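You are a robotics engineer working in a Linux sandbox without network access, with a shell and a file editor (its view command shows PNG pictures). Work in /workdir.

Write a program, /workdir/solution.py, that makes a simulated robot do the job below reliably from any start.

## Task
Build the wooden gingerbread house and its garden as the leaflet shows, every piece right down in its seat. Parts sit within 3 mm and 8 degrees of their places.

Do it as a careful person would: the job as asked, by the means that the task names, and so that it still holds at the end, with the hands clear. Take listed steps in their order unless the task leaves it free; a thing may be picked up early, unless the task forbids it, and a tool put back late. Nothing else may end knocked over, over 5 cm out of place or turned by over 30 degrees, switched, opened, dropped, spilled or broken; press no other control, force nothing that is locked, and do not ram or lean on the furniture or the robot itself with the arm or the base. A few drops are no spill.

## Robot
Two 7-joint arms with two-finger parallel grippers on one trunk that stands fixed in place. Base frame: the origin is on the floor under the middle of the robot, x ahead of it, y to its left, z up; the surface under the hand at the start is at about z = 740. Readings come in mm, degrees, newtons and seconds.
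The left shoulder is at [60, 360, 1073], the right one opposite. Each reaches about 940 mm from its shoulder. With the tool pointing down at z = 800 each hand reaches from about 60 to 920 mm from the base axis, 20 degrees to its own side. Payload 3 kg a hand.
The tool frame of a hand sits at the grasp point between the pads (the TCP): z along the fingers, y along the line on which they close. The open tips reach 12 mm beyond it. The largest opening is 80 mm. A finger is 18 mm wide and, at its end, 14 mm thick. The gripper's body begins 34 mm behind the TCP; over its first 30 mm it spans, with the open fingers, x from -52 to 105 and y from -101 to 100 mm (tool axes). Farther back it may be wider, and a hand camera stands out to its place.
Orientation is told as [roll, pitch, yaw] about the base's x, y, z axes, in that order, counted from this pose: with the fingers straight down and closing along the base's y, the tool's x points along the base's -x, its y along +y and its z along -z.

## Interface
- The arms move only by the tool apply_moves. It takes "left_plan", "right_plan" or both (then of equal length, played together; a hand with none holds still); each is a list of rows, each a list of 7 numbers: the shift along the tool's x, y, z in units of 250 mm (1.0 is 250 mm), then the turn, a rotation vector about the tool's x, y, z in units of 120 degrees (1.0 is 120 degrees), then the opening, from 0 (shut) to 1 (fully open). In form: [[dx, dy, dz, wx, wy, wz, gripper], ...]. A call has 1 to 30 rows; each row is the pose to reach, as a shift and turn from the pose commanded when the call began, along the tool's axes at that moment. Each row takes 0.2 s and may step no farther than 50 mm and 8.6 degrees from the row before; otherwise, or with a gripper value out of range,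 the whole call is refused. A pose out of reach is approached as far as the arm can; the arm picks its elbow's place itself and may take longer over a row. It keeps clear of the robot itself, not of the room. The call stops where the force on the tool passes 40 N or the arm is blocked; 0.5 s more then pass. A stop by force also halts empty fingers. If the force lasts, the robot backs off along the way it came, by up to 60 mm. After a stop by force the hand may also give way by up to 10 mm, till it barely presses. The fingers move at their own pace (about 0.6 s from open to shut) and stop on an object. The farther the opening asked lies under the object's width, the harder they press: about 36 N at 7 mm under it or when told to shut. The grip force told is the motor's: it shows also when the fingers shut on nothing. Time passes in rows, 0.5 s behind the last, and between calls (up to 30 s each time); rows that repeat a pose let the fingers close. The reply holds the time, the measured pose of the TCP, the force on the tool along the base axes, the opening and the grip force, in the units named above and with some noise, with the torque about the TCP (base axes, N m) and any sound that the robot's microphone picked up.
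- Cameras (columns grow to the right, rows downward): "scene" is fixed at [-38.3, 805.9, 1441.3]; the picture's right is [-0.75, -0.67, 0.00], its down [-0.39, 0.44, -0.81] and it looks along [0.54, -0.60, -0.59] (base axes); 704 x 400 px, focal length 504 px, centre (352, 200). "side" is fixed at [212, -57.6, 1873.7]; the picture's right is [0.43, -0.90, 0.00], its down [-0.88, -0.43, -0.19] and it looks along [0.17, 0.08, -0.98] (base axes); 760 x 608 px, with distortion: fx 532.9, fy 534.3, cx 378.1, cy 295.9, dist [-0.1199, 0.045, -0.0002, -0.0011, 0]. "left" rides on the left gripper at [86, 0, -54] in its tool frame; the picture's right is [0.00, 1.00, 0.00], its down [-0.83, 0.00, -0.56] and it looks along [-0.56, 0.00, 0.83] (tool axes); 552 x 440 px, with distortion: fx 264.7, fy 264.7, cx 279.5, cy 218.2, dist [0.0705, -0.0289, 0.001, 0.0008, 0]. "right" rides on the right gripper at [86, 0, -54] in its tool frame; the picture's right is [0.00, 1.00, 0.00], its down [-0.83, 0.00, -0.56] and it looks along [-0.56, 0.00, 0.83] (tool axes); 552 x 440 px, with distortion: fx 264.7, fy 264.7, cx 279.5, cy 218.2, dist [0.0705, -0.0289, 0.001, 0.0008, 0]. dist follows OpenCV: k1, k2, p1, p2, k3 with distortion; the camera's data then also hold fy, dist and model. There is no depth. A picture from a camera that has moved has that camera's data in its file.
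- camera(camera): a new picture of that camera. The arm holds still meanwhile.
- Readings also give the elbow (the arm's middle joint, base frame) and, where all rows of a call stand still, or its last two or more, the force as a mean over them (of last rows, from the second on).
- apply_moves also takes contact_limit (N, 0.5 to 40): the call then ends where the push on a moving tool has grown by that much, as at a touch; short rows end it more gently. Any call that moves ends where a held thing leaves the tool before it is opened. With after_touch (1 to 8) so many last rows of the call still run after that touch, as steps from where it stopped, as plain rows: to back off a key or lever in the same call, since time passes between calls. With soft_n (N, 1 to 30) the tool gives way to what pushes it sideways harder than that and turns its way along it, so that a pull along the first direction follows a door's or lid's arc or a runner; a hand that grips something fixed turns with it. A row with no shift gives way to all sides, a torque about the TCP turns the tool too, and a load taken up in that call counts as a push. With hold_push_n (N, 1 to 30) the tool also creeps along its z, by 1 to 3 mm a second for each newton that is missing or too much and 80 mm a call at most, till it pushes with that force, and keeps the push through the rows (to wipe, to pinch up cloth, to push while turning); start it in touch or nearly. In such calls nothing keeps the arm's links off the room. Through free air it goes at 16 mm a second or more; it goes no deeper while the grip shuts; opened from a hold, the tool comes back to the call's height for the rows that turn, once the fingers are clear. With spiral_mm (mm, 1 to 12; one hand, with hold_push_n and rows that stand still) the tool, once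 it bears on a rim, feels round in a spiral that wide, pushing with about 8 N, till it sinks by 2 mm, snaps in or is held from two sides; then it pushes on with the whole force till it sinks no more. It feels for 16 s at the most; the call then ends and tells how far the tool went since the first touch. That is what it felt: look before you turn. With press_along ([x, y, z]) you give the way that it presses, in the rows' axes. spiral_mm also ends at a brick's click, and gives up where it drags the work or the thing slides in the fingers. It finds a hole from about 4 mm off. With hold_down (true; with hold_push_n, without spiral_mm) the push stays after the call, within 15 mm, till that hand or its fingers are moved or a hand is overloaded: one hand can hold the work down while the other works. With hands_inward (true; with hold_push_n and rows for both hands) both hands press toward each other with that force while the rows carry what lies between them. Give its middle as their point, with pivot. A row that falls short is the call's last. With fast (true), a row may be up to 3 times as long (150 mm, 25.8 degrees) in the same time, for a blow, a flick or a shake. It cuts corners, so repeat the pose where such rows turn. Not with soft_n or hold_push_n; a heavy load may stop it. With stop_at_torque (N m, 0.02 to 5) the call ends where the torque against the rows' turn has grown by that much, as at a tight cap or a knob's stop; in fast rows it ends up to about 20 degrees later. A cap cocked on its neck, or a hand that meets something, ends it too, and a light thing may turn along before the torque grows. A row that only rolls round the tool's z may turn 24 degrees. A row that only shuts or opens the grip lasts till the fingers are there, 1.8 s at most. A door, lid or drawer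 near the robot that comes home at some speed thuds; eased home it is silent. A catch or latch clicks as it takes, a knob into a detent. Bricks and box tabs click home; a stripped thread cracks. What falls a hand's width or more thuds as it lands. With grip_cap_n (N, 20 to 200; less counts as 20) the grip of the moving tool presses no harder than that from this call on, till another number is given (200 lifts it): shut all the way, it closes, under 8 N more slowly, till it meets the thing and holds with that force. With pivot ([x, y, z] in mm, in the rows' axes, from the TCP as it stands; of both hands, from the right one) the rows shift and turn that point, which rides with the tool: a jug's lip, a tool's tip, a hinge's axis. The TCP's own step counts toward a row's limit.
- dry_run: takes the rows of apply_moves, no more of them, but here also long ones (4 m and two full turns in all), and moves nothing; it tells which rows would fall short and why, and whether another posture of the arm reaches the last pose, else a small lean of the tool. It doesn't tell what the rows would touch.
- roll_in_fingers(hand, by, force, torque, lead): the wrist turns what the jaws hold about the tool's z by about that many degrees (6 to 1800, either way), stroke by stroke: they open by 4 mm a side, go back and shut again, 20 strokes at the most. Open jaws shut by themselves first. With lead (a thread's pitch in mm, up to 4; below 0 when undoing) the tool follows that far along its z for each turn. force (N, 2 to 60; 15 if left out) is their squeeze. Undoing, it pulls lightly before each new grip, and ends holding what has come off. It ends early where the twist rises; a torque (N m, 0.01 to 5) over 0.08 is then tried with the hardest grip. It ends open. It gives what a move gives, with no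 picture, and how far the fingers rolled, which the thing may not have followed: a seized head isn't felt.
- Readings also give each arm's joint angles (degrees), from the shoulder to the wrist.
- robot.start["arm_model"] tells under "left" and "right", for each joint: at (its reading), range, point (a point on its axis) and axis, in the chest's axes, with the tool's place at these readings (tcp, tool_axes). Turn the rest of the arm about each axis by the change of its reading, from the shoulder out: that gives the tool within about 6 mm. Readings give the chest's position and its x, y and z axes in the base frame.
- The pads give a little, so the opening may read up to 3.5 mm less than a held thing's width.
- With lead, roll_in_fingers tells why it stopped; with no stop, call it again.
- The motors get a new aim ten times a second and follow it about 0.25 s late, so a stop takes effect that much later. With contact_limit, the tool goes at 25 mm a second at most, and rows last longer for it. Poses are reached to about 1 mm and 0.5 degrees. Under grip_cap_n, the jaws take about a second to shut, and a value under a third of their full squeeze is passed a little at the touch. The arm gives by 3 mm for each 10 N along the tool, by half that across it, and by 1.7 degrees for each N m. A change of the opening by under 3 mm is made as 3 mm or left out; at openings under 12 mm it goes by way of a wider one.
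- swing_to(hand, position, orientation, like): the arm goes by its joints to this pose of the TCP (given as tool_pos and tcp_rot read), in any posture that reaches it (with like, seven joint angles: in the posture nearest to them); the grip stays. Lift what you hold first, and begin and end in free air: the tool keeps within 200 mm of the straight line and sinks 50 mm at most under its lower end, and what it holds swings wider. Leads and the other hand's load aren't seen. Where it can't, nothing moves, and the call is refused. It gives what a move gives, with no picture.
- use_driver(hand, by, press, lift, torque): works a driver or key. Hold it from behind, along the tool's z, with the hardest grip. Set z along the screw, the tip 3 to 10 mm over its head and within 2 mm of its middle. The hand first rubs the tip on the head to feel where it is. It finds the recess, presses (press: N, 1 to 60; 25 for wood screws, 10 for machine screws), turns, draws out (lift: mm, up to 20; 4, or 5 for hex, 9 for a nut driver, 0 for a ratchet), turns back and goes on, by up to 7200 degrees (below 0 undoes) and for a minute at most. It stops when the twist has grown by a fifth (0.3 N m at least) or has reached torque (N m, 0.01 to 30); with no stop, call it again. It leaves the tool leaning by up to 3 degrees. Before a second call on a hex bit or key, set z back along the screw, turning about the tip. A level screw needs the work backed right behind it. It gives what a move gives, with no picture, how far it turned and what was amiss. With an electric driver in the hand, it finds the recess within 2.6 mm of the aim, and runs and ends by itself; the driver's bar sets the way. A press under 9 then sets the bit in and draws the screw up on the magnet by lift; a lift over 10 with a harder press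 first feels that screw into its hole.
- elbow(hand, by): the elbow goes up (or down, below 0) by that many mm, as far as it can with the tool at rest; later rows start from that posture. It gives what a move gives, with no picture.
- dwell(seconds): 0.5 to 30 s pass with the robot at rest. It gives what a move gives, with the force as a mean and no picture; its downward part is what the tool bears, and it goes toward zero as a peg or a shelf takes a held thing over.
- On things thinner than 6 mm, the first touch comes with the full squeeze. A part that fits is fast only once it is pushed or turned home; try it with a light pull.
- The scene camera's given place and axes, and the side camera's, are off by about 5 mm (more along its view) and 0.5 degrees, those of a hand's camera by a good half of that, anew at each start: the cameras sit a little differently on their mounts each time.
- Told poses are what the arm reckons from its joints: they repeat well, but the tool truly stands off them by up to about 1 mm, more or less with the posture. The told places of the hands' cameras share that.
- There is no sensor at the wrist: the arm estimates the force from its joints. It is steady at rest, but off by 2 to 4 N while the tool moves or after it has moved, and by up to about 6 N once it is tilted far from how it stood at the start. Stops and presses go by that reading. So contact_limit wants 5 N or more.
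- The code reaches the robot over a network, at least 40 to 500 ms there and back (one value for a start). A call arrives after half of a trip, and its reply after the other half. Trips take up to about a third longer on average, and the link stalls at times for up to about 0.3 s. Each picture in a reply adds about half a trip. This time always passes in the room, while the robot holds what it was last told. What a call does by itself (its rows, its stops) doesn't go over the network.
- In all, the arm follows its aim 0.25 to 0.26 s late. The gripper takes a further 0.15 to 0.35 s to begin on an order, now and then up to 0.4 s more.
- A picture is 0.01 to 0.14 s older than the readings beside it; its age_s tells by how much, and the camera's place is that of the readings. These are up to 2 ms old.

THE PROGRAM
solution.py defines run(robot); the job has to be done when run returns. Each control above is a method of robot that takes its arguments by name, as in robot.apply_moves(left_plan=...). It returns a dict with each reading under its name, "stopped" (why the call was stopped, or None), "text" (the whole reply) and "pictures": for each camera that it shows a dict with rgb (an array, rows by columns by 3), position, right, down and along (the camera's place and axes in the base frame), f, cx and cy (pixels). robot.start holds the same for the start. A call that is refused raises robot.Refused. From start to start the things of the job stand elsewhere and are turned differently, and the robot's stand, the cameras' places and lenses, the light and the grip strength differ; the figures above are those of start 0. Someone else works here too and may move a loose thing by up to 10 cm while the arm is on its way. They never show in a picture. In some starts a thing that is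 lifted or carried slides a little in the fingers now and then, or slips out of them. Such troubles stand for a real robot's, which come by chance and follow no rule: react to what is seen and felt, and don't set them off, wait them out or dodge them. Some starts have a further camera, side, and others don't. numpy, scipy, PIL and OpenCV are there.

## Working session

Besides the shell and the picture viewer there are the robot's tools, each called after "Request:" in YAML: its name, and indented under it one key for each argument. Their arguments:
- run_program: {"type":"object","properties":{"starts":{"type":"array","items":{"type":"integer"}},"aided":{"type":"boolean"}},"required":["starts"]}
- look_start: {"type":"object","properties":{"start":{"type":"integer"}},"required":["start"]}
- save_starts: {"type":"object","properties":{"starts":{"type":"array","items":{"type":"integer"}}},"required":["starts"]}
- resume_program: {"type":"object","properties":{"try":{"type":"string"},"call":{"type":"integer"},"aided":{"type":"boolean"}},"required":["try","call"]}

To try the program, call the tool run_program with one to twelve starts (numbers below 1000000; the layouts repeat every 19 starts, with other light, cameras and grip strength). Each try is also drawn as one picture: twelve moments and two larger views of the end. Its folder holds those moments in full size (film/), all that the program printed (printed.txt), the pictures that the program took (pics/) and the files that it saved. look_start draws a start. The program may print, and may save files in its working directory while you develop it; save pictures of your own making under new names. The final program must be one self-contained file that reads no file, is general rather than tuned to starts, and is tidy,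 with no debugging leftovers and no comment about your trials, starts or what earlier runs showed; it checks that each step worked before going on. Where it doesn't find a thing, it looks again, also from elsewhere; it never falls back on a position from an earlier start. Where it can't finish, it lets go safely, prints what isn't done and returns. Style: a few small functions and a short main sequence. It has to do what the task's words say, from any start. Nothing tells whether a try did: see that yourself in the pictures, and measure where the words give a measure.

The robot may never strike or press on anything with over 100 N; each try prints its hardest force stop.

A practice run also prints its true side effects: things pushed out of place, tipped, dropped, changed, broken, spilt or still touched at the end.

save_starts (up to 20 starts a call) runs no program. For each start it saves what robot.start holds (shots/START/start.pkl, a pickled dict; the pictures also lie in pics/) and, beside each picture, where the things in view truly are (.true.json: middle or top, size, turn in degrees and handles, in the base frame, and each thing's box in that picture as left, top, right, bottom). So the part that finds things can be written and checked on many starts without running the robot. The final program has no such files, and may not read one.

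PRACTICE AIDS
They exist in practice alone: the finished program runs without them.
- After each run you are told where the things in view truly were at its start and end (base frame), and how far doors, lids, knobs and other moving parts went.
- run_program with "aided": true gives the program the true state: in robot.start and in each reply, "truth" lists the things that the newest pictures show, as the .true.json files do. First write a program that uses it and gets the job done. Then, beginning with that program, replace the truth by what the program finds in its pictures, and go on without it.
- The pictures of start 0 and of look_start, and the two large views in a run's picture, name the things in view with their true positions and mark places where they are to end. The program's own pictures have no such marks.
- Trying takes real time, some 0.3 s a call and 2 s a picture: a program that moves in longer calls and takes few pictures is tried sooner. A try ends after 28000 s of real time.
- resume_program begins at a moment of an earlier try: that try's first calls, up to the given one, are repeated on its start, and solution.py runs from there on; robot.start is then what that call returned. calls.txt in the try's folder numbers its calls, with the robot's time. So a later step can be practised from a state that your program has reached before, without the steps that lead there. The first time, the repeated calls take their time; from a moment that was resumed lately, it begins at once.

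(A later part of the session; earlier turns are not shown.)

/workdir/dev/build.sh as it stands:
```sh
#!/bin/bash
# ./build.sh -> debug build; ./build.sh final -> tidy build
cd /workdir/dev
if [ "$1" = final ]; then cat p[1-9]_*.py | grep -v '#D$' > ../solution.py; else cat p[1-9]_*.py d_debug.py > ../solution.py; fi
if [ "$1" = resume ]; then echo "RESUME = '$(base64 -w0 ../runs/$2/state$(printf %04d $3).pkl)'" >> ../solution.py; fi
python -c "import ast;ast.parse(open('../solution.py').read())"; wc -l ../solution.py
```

```bash
cd /workdir/runs; grep -h "LEG fence" 02[5-9]*/log.txt 030*/log.txt | awk '{print $6,$7,$8,$9,$10,$11,$12,$13,$14,$15,$16,$17,$18}' | sed 's/  */ /g' | sed -E 's/^(left|right) [0-9.]+ //' | sort | uniq -c | sort -rn | head -20; ls 030_start35 | grep state | tail -8;  ls 030_start36 | grep state | tail -5; tail -30 030_start35/log.txt | cut -c1-200
```

```text
     17 56 0.25 [ 0. 0. 18. -19.61 19.61 88.44] goal 
      4 56 0.25 [ 0. 0. 29. -16.48 16.48 88.9 ] goal
      4 56 0.25 [ 0. 0. 18. 19.61 -19.61 88.44] goal 
      4 56 0.25 [ 0. 0. 18. -31.3 31.3 85.99] goal 
      2 56 0.25 [ 0. 0. 29. 16.48 -16.48 88.9 ] goal
      1 56 0.25 [ 0. 0. 29. -27.41 27.41 86.94] goal 
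      1 56 0.25 [ 0. 0. 29. -10.99 10.99 89.51] goal 
state0591.pkl
state0622.pkl
state0678.pkl
state0718.pkl
state0771.pkl
state0801.pkl
state0835.pkl
state0869.pkl
state0602.pkl
state0656.pkl
state0695.pkl
state0726.pkl
state0760.pkl
1431s c878 p170 follow tray [ 0.2  -0.18  0.06  0.    0.04  0.01] 0.88  #289
1431s c878 p170 refit fence [-0.09 -0.05 -0.28 -0.01  0.19  0.01] 0.77  #290
1431s c878 p170 follow tray [-0.08  0.09  0.01 -0.   -0.02 -0.  ] 0.91  #291
1431s c878 p170 refit fence [ 0.12  0.25 -0.5   0.27 -0.25 -0.13] 0.82  #292
1437s c882 p170 gripped fence 55.4 [ 0.   -0.59 -0.34 -0.28  0.04  0.06] 
1448s c889 p171 load fence [ 0.02  0.06  0.28  0.27  0.23 -0.07] 0.93 still 0.93  #293
1448s c889 p171 follow board [ 0.08 -0.12 -0.09  0.14 -0.05  0.07] 0.83  #294
1451s c891 p172 load fence [ 0.04  0.07  0.3   0.3   0.26 -0.09] 0.88 still 0.88  #295
1451s c891 p172 follow board [-0.02  0.06  0.13 -0.02  0.02  0.06] 0.79  #296
1457s c895 p172 pushed fence True [-0.29  0.12  0.66  0.04 -0.14 -0.05] 
1462s c899 p173 follow board [ 0.39  0.17  0.3   0.05 -0.    0.  ] 0.78  #297
1462s c899 p173 refit fence [-0.22  0.42 -0.76  0.52 -0.27 -0.04] 0.78  #298
1462s c899 p173 left fence 0.78 1 [-0.22  0.42  0.    0.52 -0.27 -0.04] 
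1525s c940 p185 follow tray [-0.03  0.08  0.18 -0.01  0.01  0.04] 0.9  #299
1525s c940 p185 follow rack [-0.2   0.12  0.57 -0.01 -0.04  0.01] 0.93  #300
1525s c940 p185 follow board [-0.02  0.63 -0.26 -0.05 -0.11 -0.09] 0.74  #301
1525s c940 p185 refit lollipop [ 0.21  0.17  0.17 -0.18 -0.5   0.07] 0.83  #302
1525s c940 p185 refit lollipop [ 0.57  0.23 -0.36  0.6  -0.96 -0.26] 0.74  #303
1525s c940 p185 refit fence [ 0.11 -0.27 -0.49  0.14  0.15  0.02] 0.83  #304
1525s c940 p185 refit fence [-0.19 -0.17 -0.69 -0.01 -0.53  0.07] 0.81  #305
1525s c940 p185 refit roof [-0.06  0.11 -0.08  0.35 -0.22  0.01] 0.9  #306
1525s c940 p185 refit roof [ 0.2   0.79  0.28 -0.11 -0.04  0.03] 0.38  #307
1525s c940 p185 refit beam [ 0.14  0.16 -0.31  0.59 -0.36  0.01] 0.88  #308
1525s c940 p185 refit chimney [-0.28  0.04 -0.04 -0.01  0.29  0.17] 0.75  #309
1525s c940 p185 refit gumdrop [ 0.24 -0.02 -0.14  0.29 -0.12 -0.01] 0.94  #310
1525s c940 p185 refit gumdrop [ 0.18 -0.13 -0.34 -0.46 -0.26  0.06] 0.95  #311
1525s c940 p185 refit gumdrop [-0.44  0.08  0.2   0.54  0.21 -0.01] 0.96  #312
1525s c940 p185 refit post [-0.13 -0.62  0.58 -0.4  -0.42  0.26] 0.82  #313
1525s c940 p185 refit gumdrop [-0.28 -0.08  0.02 -0.78 -0.06  0.04] 0.96  #314
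1542s c942 p185 END cpu 335.21 wall 1519.09 rss 632 
```

```bash
cd /workdir/dev; ./build.sh; echo "RESUME = '$(base64 -w0 ../runs/030_start35/state0869.pkl) $(base64 -w0 ../runs/030_start36/state0760.pkl)'" >> ../solution.py; sed -n '868,871p' ../runs/030_start35/calls.txt | cut -c1-150; cat br.sh; cat chk.py
```

```text
2366 ../solution.py
868 1417.5 s apply_moves
869 1417.7 s camera
870 1419.6 s dry_run
871 1420.0 s dry_run
#!/bin/bash
python brief.py "$@" | sed -E 's/( d)+/ d/g' | cut -c1-${W:-240} | grep -v -E "goal: g[0-9.]+ P ok0.(7|8|9)[0-9]*$"
# stdin: one line a start: name; board x y yaw; then x y z of 4 posts, 2 walls, 2 gables, beam, 2 roofs, chimney, 2 lollipops, gumdrop
from dbg import *
kinds=['post']*4+['wall']*2+['gable']*2+['beam']+['roof']*2+['chimney']+['lollipop']*2+['gumdrop']
for l in sys.stdin:
    a=l.split(); n=np.array(a[1:],float); P=n[3:].reshape(-1,3); out=[]
    for d in np.linspace(-.5,.5,11):
        B=shift(n[0],n[1],758)@turn(Z,n[2]+d)
        out.append([min(np.linalg.norm(apply(B@s,SHAPES[k].middle)-p) for s in SEATS[k]) for k,p in zip(kinds,P)])
    e=min(out,key=lambda e:np.sum(np.square(e)[:4])+np.sum(np.square(e)[-3:])); print(a[0],np.round(e,1),'max',round(max(e),1))
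```

Request:
resume_program:
  try: "030_start35"
  call: 869

```text
start 35: the program ran to its end; ended at 2824 s after 839 calls; force stops 1, the hardest at 40 N; side effects: none; picture: runs/032_start35/film.png
truly, at the start (base frame, mm): snowy base board middle [507.0, -19.0, 749.0], turned -89.0 degrees; grooved corner post middle [467.0, -266.0, 787.0], turned -86.0 degrees; grooved corner post middle [471.0, -326.0, 787.0], turned -86.0 degrees; grooved corner post middle [475.0, -386.0, 787.0], turned -86.0 degrees; grooved corner post middle [480.0, -445.0, 787.0], turned -86.0 degrees; window wall middle [479.0, 228.0, 788.0], turned -88.0 degrees; window wall middle [529.0, 230.0, 788.0], turned -88.0 degrees; door gable middle [579.0, 232.0, 809.0], turned -88.0 degrees; door gable middle [629.0, 234.0, 809.0], turned -88.0 degrees; white ridge beam middle [366.0, -21.0, 753.0], turned 7.0 degrees; roof panel middle [364.0, 195.0, 756.0], turned -5.0 degrees; roof panel middle [340.0, 339.0, 756.0], turned 9.0 degrees; red chimney middle [670.0, -343.0, 763.0], turned 52.0 degrees; wooden lollipop middle [540.0, -301.0, 791.0], turned -86.0 degrees; wooden lollipop middle [547.0, -401.0, 791.0], turned -86.0 degrees; wooden gumdrop middle [292.0, -159.0, 756.0], turned 4.0 degrees
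truly, at the end (base frame, mm): snowy base board middle [508.0, -19.0, 749.0], turned -89.0 degrees; grooved corner post middle [587.0, 37.0, 787.0], turned 91.0 degrees; grooved corner post middle [589.0, -73.0, 787.0], turned 91.0 degrees; grooved corner post middle [497.0, 36.0, 787.0], turned -89.0 degrees; grooved corner post middle [499.0, -74.0, 787.0], turned -90.0 degrees; window wall middle [479.0, 228.0, 788.0], turned -88.0 degrees; window wall middle [529.0, 229.0, 788.0], turned 92.0 degrees; door gable middle [579.0, 233.0, 809.0], turned -88.0 degrees; door gable middle [629.0, 234.0, 809.0], turned -88.0 degrees; white ridge beam middle [301.0, 181.0, 753.0], turned -178.0 degrees; roof panel middle [653.0, 447.0, 756.0], turned -176.0 degrees; roof panel middle [545.0, 119.0, 772.0], turned -98.0 degrees; red chimney middle [403.0, -361.0, 770.0], turned -86.0 degrees; wooden lollipop middle [540.0, -301.0, 791.0], turned -86.0 degrees; wooden lollipop middle [547.0, -401.0, 791.0], turned -86.0 degrees; wooden gumdrop middle [336.0, -395.0, 762.0], turned 69.0 degrees
Trying again: the left hand was stopped on its way.
Not done. Still to be seated: post, wall, wall, gable, gable, beam, roof, roof, chimney, lollipop, lollipop, gumdrop, gumdrop, gumdrop, gumdrop, fence, fence.
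```

```bash
cd /workdir/runs/032_start35; grep -v -E "follow|load " log.txt | cut -c1-220 | head -120
```

```text
0s c1 p0 LEG fence right 3.8 56 0.25 [  0.     0.    18.    19.61 -19.61  88.44] goal 
1428s c7 p1 refit fence [ 0.08  0.35 -0.24 -0.18 -0.15 -0.11] 0.87  #2
1429s c9 p2 refit fence [ 0.01  0.16 -0.2  -0.1  -0.03  0.32] 0.86  #4
1429s c9 p2 refit fence [ 0.04 -0.16 -0.07  0.28 -0.03 -0.26] 0.87  #6
1435s c13 p2 gripped fence 55.5 [ 0.1   0.29 -0.2  -0.1   0.06  0.25] 
1456s c25 p4 pushed fence False [-0.15  0.01 11.13 -0.05  0.1  -0.07] 
1458s c26 p4 felt fence [ 0.07 -0.22  0.03 -0.15  0.01 -0.01] 
1463s c30 p5 refit fence [ 0.16  0.88  0.09 -0.09  0.06  0.08] 0.83  #12
1463s c30 p5 left fence 0.83 1 [ 0.16  0.88  0.09 -0.09  0.06  0.08] 
1529s c73 p17 refit lollipop [ 0.39  0.16  0.18 -0.1  -0.58  0.16] 0.84  #16
1529s c73 p17 refit lollipop [ 0.3   0.06 -0.3   0.59 -0.71 -0.07] 0.76  #17
1529s c73 p17 refit fence [-0.08 -0.32 -0.48  0.07  0.24  0.07] 0.84  #18
1529s c73 p17 refit fence [-0.29 -0.39 -0.81 -0.02  0.76  0.03] 0.82  #19
1529s c73 p17 refit roof [ 0.07  0.08  0.    0.33 -0.23  0.11] 0.9  #20
1529s c73 p17 refit roof [ 0.21  0.71  0.24  0.1   0.05 -0.12] 0.38  #21
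1529s c73 p17 refit beam [ 0.08  0.17 -0.38  0.46 -0.19  0.06] 0.88  #22
1529s c73 p17 refit chimney [-0.27 -0.01  0.13 -0.06  0.01  0.07] 0.77  #23
1529s c73 p17 refit gumdrop [ 0.27 -0.07 -0.19  0.45 -0.23 -0.05] 0.85  #24
1529s c73 p17 refit gumdrop [ 0.32 -0.19 -0.57 -0.35 -0.3  -0.01] 0.94  #25
1529s c73 p17 refit gumdrop [-0.38 -0.03 -0.03  0.58  0.12  0.02] 0.97  #26
1529s c73 p17 refit post [-0.2  -0.61  0.77 -0.46 -0.23  0.32] 0.73  #27
1529s c73 p17 refit gumdrop [-0.21 -0.13 -0.16 -0.73  0.14  0.03] 0.96  #28
1571s c93 p23 refit post [-0.03 -0.    0.15 -0.14  0.02  0.47] 0.42  #31
1571s c93 p23 refit lollipop [-0.37  0.14  0.28  0.24  0.52  0.23] 0.85  #32
1571s c93 p23 refit lollipop [-0.06 -0.15  0.02 -0.23 -0.08 -0.28] 0.77  #33
1571s c93 p23 refit fence [ 0.06 -0.03 -0.33 -0.02  0.02 -0.01] 0.81  #34
1571s c93 p23 refit fence [ 0.13 -0.13  0.05 -0.17 -0.41 -0.2 ] 0.81  #35
1571s c93 p23 refit roof [ 0.01 -0.01  0.04 -0.15  0.07  0.11] 0.89  #36
1571s c93 p23 refit beam [-0.14 -0.04 -0.33 -0.1   0.14 -0.05] 0.85  #37
1571s c93 p23 refit chimney [ 0.06 -0.37 -0.17 -0.49  0.02 -0.04] 0.75  #38
1571s c93 p23 refit gumdrop [ 0.19 -0.23 -0.33 -0.23 -0.31 -0.03] 0.73  #39
1571s c93 p23 refit gumdrop [ 0.11 -0.07 -0.23 -0.12 -0.28  0.02] 0.86  #40
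1571s c93 p23 refit gumdrop [ 0.05 -0.16 -0.12 -0.85  0.01 -0.04] 0.88  #41
1571s c93 p23 refit post [ 0.05  0.05 -0.15  0.27 -0.28  0.51] 0.66  #42
1571s c93 p23 refit gumdrop [ 0.07 -0.07 -0.2  -0.44  0.04  0.04] 0.94  #43
1571s c93 p23 search roof [(array([503., 209., 774.]), -0.95, 0.0), (array([500., 208., 774.]), -0.89, 0.0), (array([500., 209., 774.]), -0.89, 0.0), (array([501., 209., 773.]), -0.89, 0.0)]  #44
1615s c114 p29 refit post [-0.17  0.06  1.27  0.27  0.09  0.51] 0.46  #47
1615s c114 p29 refit lollipop [ 0.03  0.12  0.14  0.06 -0.07 -0.02] 0.84  #48
1615s c114 p29 refit lollipop [ 0.15  0.03 -0.04 -0.01 -0.02  0.22] 0.81  #49
1615s c114 p29 refit fence [ 0.04 -0.07 -0.41 -0.16 -0.1  -0.14] 0.83  #50
1615s c114 p29 refit fence [-0.03  0.15 -0.08  0.26  0.03  0.14] 0.81  #51
1615s c114 p29 refit roof [-0.01  0.04  0.04 -0.03  0.05 -0.07] 0.9  #52
1615s c114 p29 refit beam [ 0.04 -0.1  -0.3   0.05 -0.17  0.01] 0.88  #53
1615s c114 p29 refit chimney [-0.07 -0.12 -0.02 -0.22  0.24 -0.25] 0.75  #54
1615s c114 p29 refit gumdrop [ 0.11  0.03 -0.24 -0.4  -0.63  0.01] 0.75  #55
1615s c114 p29 refit gumdrop [ 0.08 -0.05 -0.4  -0.1  -0.46  0.06] 0.89  #56
1615s c114 p29 refit gumdrop [ 0.04 -0.06 -0.01 -0.89 -0.06 -0.04] 0.92  #57
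1615s c114 p29 refit post [ 0.03  0.1   0.01  0.01 -0.02 -0.48] 0.8  #58
1615s c114 p29 refit gumdrop [-0.01 -0.01 -0.17 -0.24 -0.19  0.05] 0.95  #59
1615s c114 p29 search roof [(array([534.,   8., 858.]), -0.27, 0.17), (array([534.,   7., 857.]), -0.27, 0.16), (array([497., 202., 773.]), -0.89, 0.0), (array([501., 202., 773.]), -0.89, 0.0)]  #60
1687s c148 p39 refit post [-0.03 -0.16  0.4  -0.13 -0.57  1.35] 0.44  #64
1687s c148 p39 refit lollipop [ 0.06  0.43  0.58  0.41 -0.03 -0.22] 0.83  #65
1687s c148 p39 refit lollipop [-0.48  0.03  0.36 -0.01  0.74  0.28] 0.89  #66
1687s c148 p39 refit roof [-0.1  -0.07 -0.1  -0.17  0.1   0.02] 0.88  #67
1687s c148 p39 refit beam [-0.05  0.03 -0.29 -0.06  0.26 -0.05] 0.89  #68
1687s c148 p39 refit chimney [ 0.14  0.06  0.02  0.21 -0.35  0.66] 0.78  #69
1687s c148 p39 refit gumdrop [-0.04  0.09 -1.65 -0.04  0.    0.  ] 0.89  #70
1687s c148 p39 refit gumdrop [-0.    0.06 -1.14  0.06 -0.02  0.  ] 0.91  #71
1687s c148 p39 search roof [(array([575.,   9., 773.]), -0.89, 0.07), (array([537., -22., 773.]), -0.89, 0.06), (array([551., -40., 773.]), -0.89, 0.0), (array([565., -36., 774.]), -0.95, 0.0)]  #72
1728s c170 p45 refit lollipop [-0.05 -0.7   0.06 -0.85 -0.02  0.21] 0.85  #76
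1728s c170 p45 refit lollipop [-0.05  0.67  0.23  0.82 -0.11  0.13] 0.86  #77
1728s c170 p45 refit roof [ 0.01  0.06 -0.04  0.28 -0.27 -0.  ] 0.9  #78
1728s c170 p45 refit beam [ 0.08  0.11 -0.43 -0.02 -0.21  0.06] 0.88  #79
1728s c170 p45 refit chimney [ 0.03  0.34  0.    0.39 -0.29 -0.46] 0.8  #80
1728s c170 p45 search roof [(array([544.,  31., 867.]), 0.83, 0.28), (array([564., -23., 773.]), -0.89, 0.09), (array([536., -45., 773.]), -0.89, 0.0), (array([536.,  35., 773.]), -0.89, 0.0)]  #81
1777s c204 p55 refit lollipop [ 0.37 -0.14 -0.97  0.03 -0.35 -0.7 ] 0.84  #85
1777s c204 p55 refit lollipop [ 0.32 -0.32 -0.63 -0.36 -0.27  0.71] 0.74  #86
1777s c204 p55 refit fence [-0.17  0.11 -0.55  0.4   0.14  0.02] 0.84  #87
1777s c204 p55 refit roof [ 0.11 -0.02  0.03  0.25 -0.03 -0.03] 0.88  #88
1777s c204 p55 refit beam [ 0.04 -0.04 -0.4   0.09  0.06  0.01] 0.88  #89
1777s c204 p55 refit chimney [-0.23  0.22 -0.03  0.35  0.5   0.26] 0.83  #90
1777s c204 p55 refit post [ 0.08 -0.12  0.18 -0.2  -0.04  0.38] 0.72  #91
1777s c204 p55 search roof [(array([564., -38., 773.]), -0.89, 0.08), (array([555., -12., 774.]), -0.95, 0.06), (array([549., -37., 773.]), -0.89, 0.04), (array([532., -46., 773.]), -0.89, -0.0)]  #92
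1819s c224 p61 refit post [-0.    0.06  0.53 -0.04  0.03  0.47] 0.4  #95
1819s c224 p61 refit lollipop [-0.1   0.27  0.06  0.34  0.16  0.61] 0.84  #96
1819s c224 p61 refit lollipop [ 0.24 -0.39  0.   -0.47 -0.43 -1.4 ] 0.78  #97
1819s c224 p61 refit fence [ 0.07  0.04 -0.54  0.01 -0.1   0.07] 0.81  #98
1819s c224 p61 refit fence [ 0.28 -0.25 -0.01 -0.56 -0.35 -0.06] 0.82  #99
1819s c224 p61 refit roof [-0.12 -0.05 -0.08 -0.4   0.22  0.08] 0.89  #100
1819s c224 p61 refit beam [-0.03 -0.11 -0.31 -0.23 -0.03  0.  ] 0.85  #101
1819s c224 p61 refit chimney [ 0.15 -0.55 -0.16 -0.62 -0.06 -0.24] 0.74  #102
1819s c224 p61 refit gumdrop [-0.05 -0.22 -0.44 -0.25 -0.17  0.02] 0.74  #103
1819s c224 p61 refit gumdrop [-0.04  0.07 -0.21 -0.19 -0.19  0.  ] 0.88  #104
1819s c224 p61 refit gumdrop [-0.06 -0.09 -0.23 -0.43  0.06  0.02] 0.88  #105
1819s c224 p61 refit post [-0.04 -0.02 -0.04  0.26  0.09 -0.07] 0.76  #106
1819s c224 p61 refit gumdrop [ 0.    0.1  -0.06 -0.2  -0.02 -0.01] 0.94  #107
1819s c224 p61 search roof [(array([540.,  20., 854.]), -0.97, 0.18), (array([541.,  20., 854.]), -0.97, 0.16), (array([501., 209., 774.]), -0.95, 0.0), (array([501., 210., 774.]), -0.95, 0.0)]  #108
1862s c245 p67 refit lollipop [-0.02  0.08  0.13  0.   -0.05  0.08] 0.83  #111
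1862s c245 p67 refit lollipop [ 0.57  0.04 -0.1  -0.01 -0.45  0.31] 0.82  #112
1862s c245 p67 refit fence [-0.01 -0.07 -0.55 -0.11  0.04 -0.06] 0.82  #113
1862s c245 p67 refit fence [-0.09  0.13 -0.09  0.21  0.11  0.07] 0.82  #114
1862s c245 p67 refit roof [ 0.02  0.03  0.06  0.05 -0.01 -0.07] 0.91  #115
1862s c245 p67 refit beam [-0.02  0.02 -0.17  0.19 -0.02 -0.03] 0.88  #116
1862s c245 p67 refit chimney [-0.05 -0.14 -0.02 -0.42  0.15 -0.43] 0.74  #117
1862s c245 p67 refit gumdrop [ 0.08  0.04 -0.19 -0.53 -0.35 -0.02] 0.72  #118
1862s c245 p67 refit gumdrop [ 0.01 -0.01 -0.1  -0.18 -0.36  0.01] 0.88  #119
1862s c245 p67 refit gumdrop [ 0.06 -0.    0.02 -0.48 -0.08  0.09] 0.92  #120
1862s c245 p67 refit post [ 0.07  0.07  0.11 -0.11 -0.06 -0.46] 0.79  #121
1862s c245 p67 refit gumdrop [ 0.03 -0.05 -0.08 -0.08 -0.24 -0.04] 0.95  #122
1862s c245 p67 search roof [(array([500., 207., 772.]), -0.89, 0.0), (array([501., 208., 772.]), -0.89, 0.0), (array([501., 208., 772.]), -0.89, 0.0), (array([503., 207., 772.]), -0.89, 0.0)]  #123
1933s c280 p77 refit lollipop [-0.18  0.27  0.4   0.31  0.08 -0.31] 0.79  #127
1933s c280 p77 refit lollipop [-0.67  0.09  0.2  -0.22  0.82  0.14] 0.88  #128
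1933s c280 p77 refit roof [-0.1  -0.01 -0.09 -0.1   0.14 -0.03] 0.89  #129
1933s c280 p77 refit beam [-0.   -0.01 -0.37 -0.04  0.14 -0.05] 0.9  #130
1933s c280 p77 refit chimney [ 0.13  0.08 -0.09  0.14 -0.35  0.58] 0.81  #131
1933s c280 p77 refit gumdrop [-0.14  0.24 -1.46 -0.07 -0.   -0.01] 0.9  #132
1933s c280 p77 refit gumdrop [-0.07  0.22 -1.08  0.04 -0.08  0.02] 0.91  #133
1933s c280 p77 refit post [-0.11  0.07 -0.14  0.12  0.18 -0.73] 0.75  #134
1933s c280 p77 search roof [(array([547.,  33., 865.]), -0.43, 0.19), (array([547.,  32., 865.]), -0.42, 0.16), (array([569.,   6., 773.]), -0.89, 0.09), (array([559., -17., 773.]), -0.89, 0.06)]  #135
1975s c302 p83 refit lollipop [-0.1  -0.15  0.32 -0.43  0.18  0.37] 0.85  #139
1975s c302 p83 refit lollipop [-0.14  0.73  0.78  1.16  0.1   0.4 ] 0.83  #140
1975s c302 p83 refit roof [ 0.04  0.02  0.07  0.22 -0.21  0.  ] 0.9  #141
1975s c302 p83 refit beam [-0.01  0.05 -0.36 -0.    0.01  0.04] 0.89  #142
1975s c302 p83 refit chimney [-0.06  0.28  0.09  0.25 -0.26 -0.07] 0.81  #143
1975s c302 p83 search roof [(array([544.,  31., 867.]), 0.83, 0.29), (array([540., -41., 773.]), -0.89, 0.12), (array([543., -36., 773.]), -0.89, 0.11), (array([534.,  13., 773.]), -0.89, 0.0)]  #144
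2024s c336 p93 refit lollipop [ 0.16 -0.21 -1.1   0.03 -0.32 -0.69] 0.84  #148
2024s c336 p93 refit lollipop [-0.13 -0.47 -1.24 -0.51  0.23  0.46] 0.76  #149
2024s c336 p93 refit roof [ 0.06 -0.   -0.15  0.16 -0.12  0.01] 0.88  #150
2024s c336 p93 refit beam [ 0.03 -0.06 -0.53  0.05 -0.06 -0.04] 0.88  #151
2024s c336 p93 refit chimney [-0.19  0.49 -0.06  0.85  0.49  0.22] 0.84  #152
```

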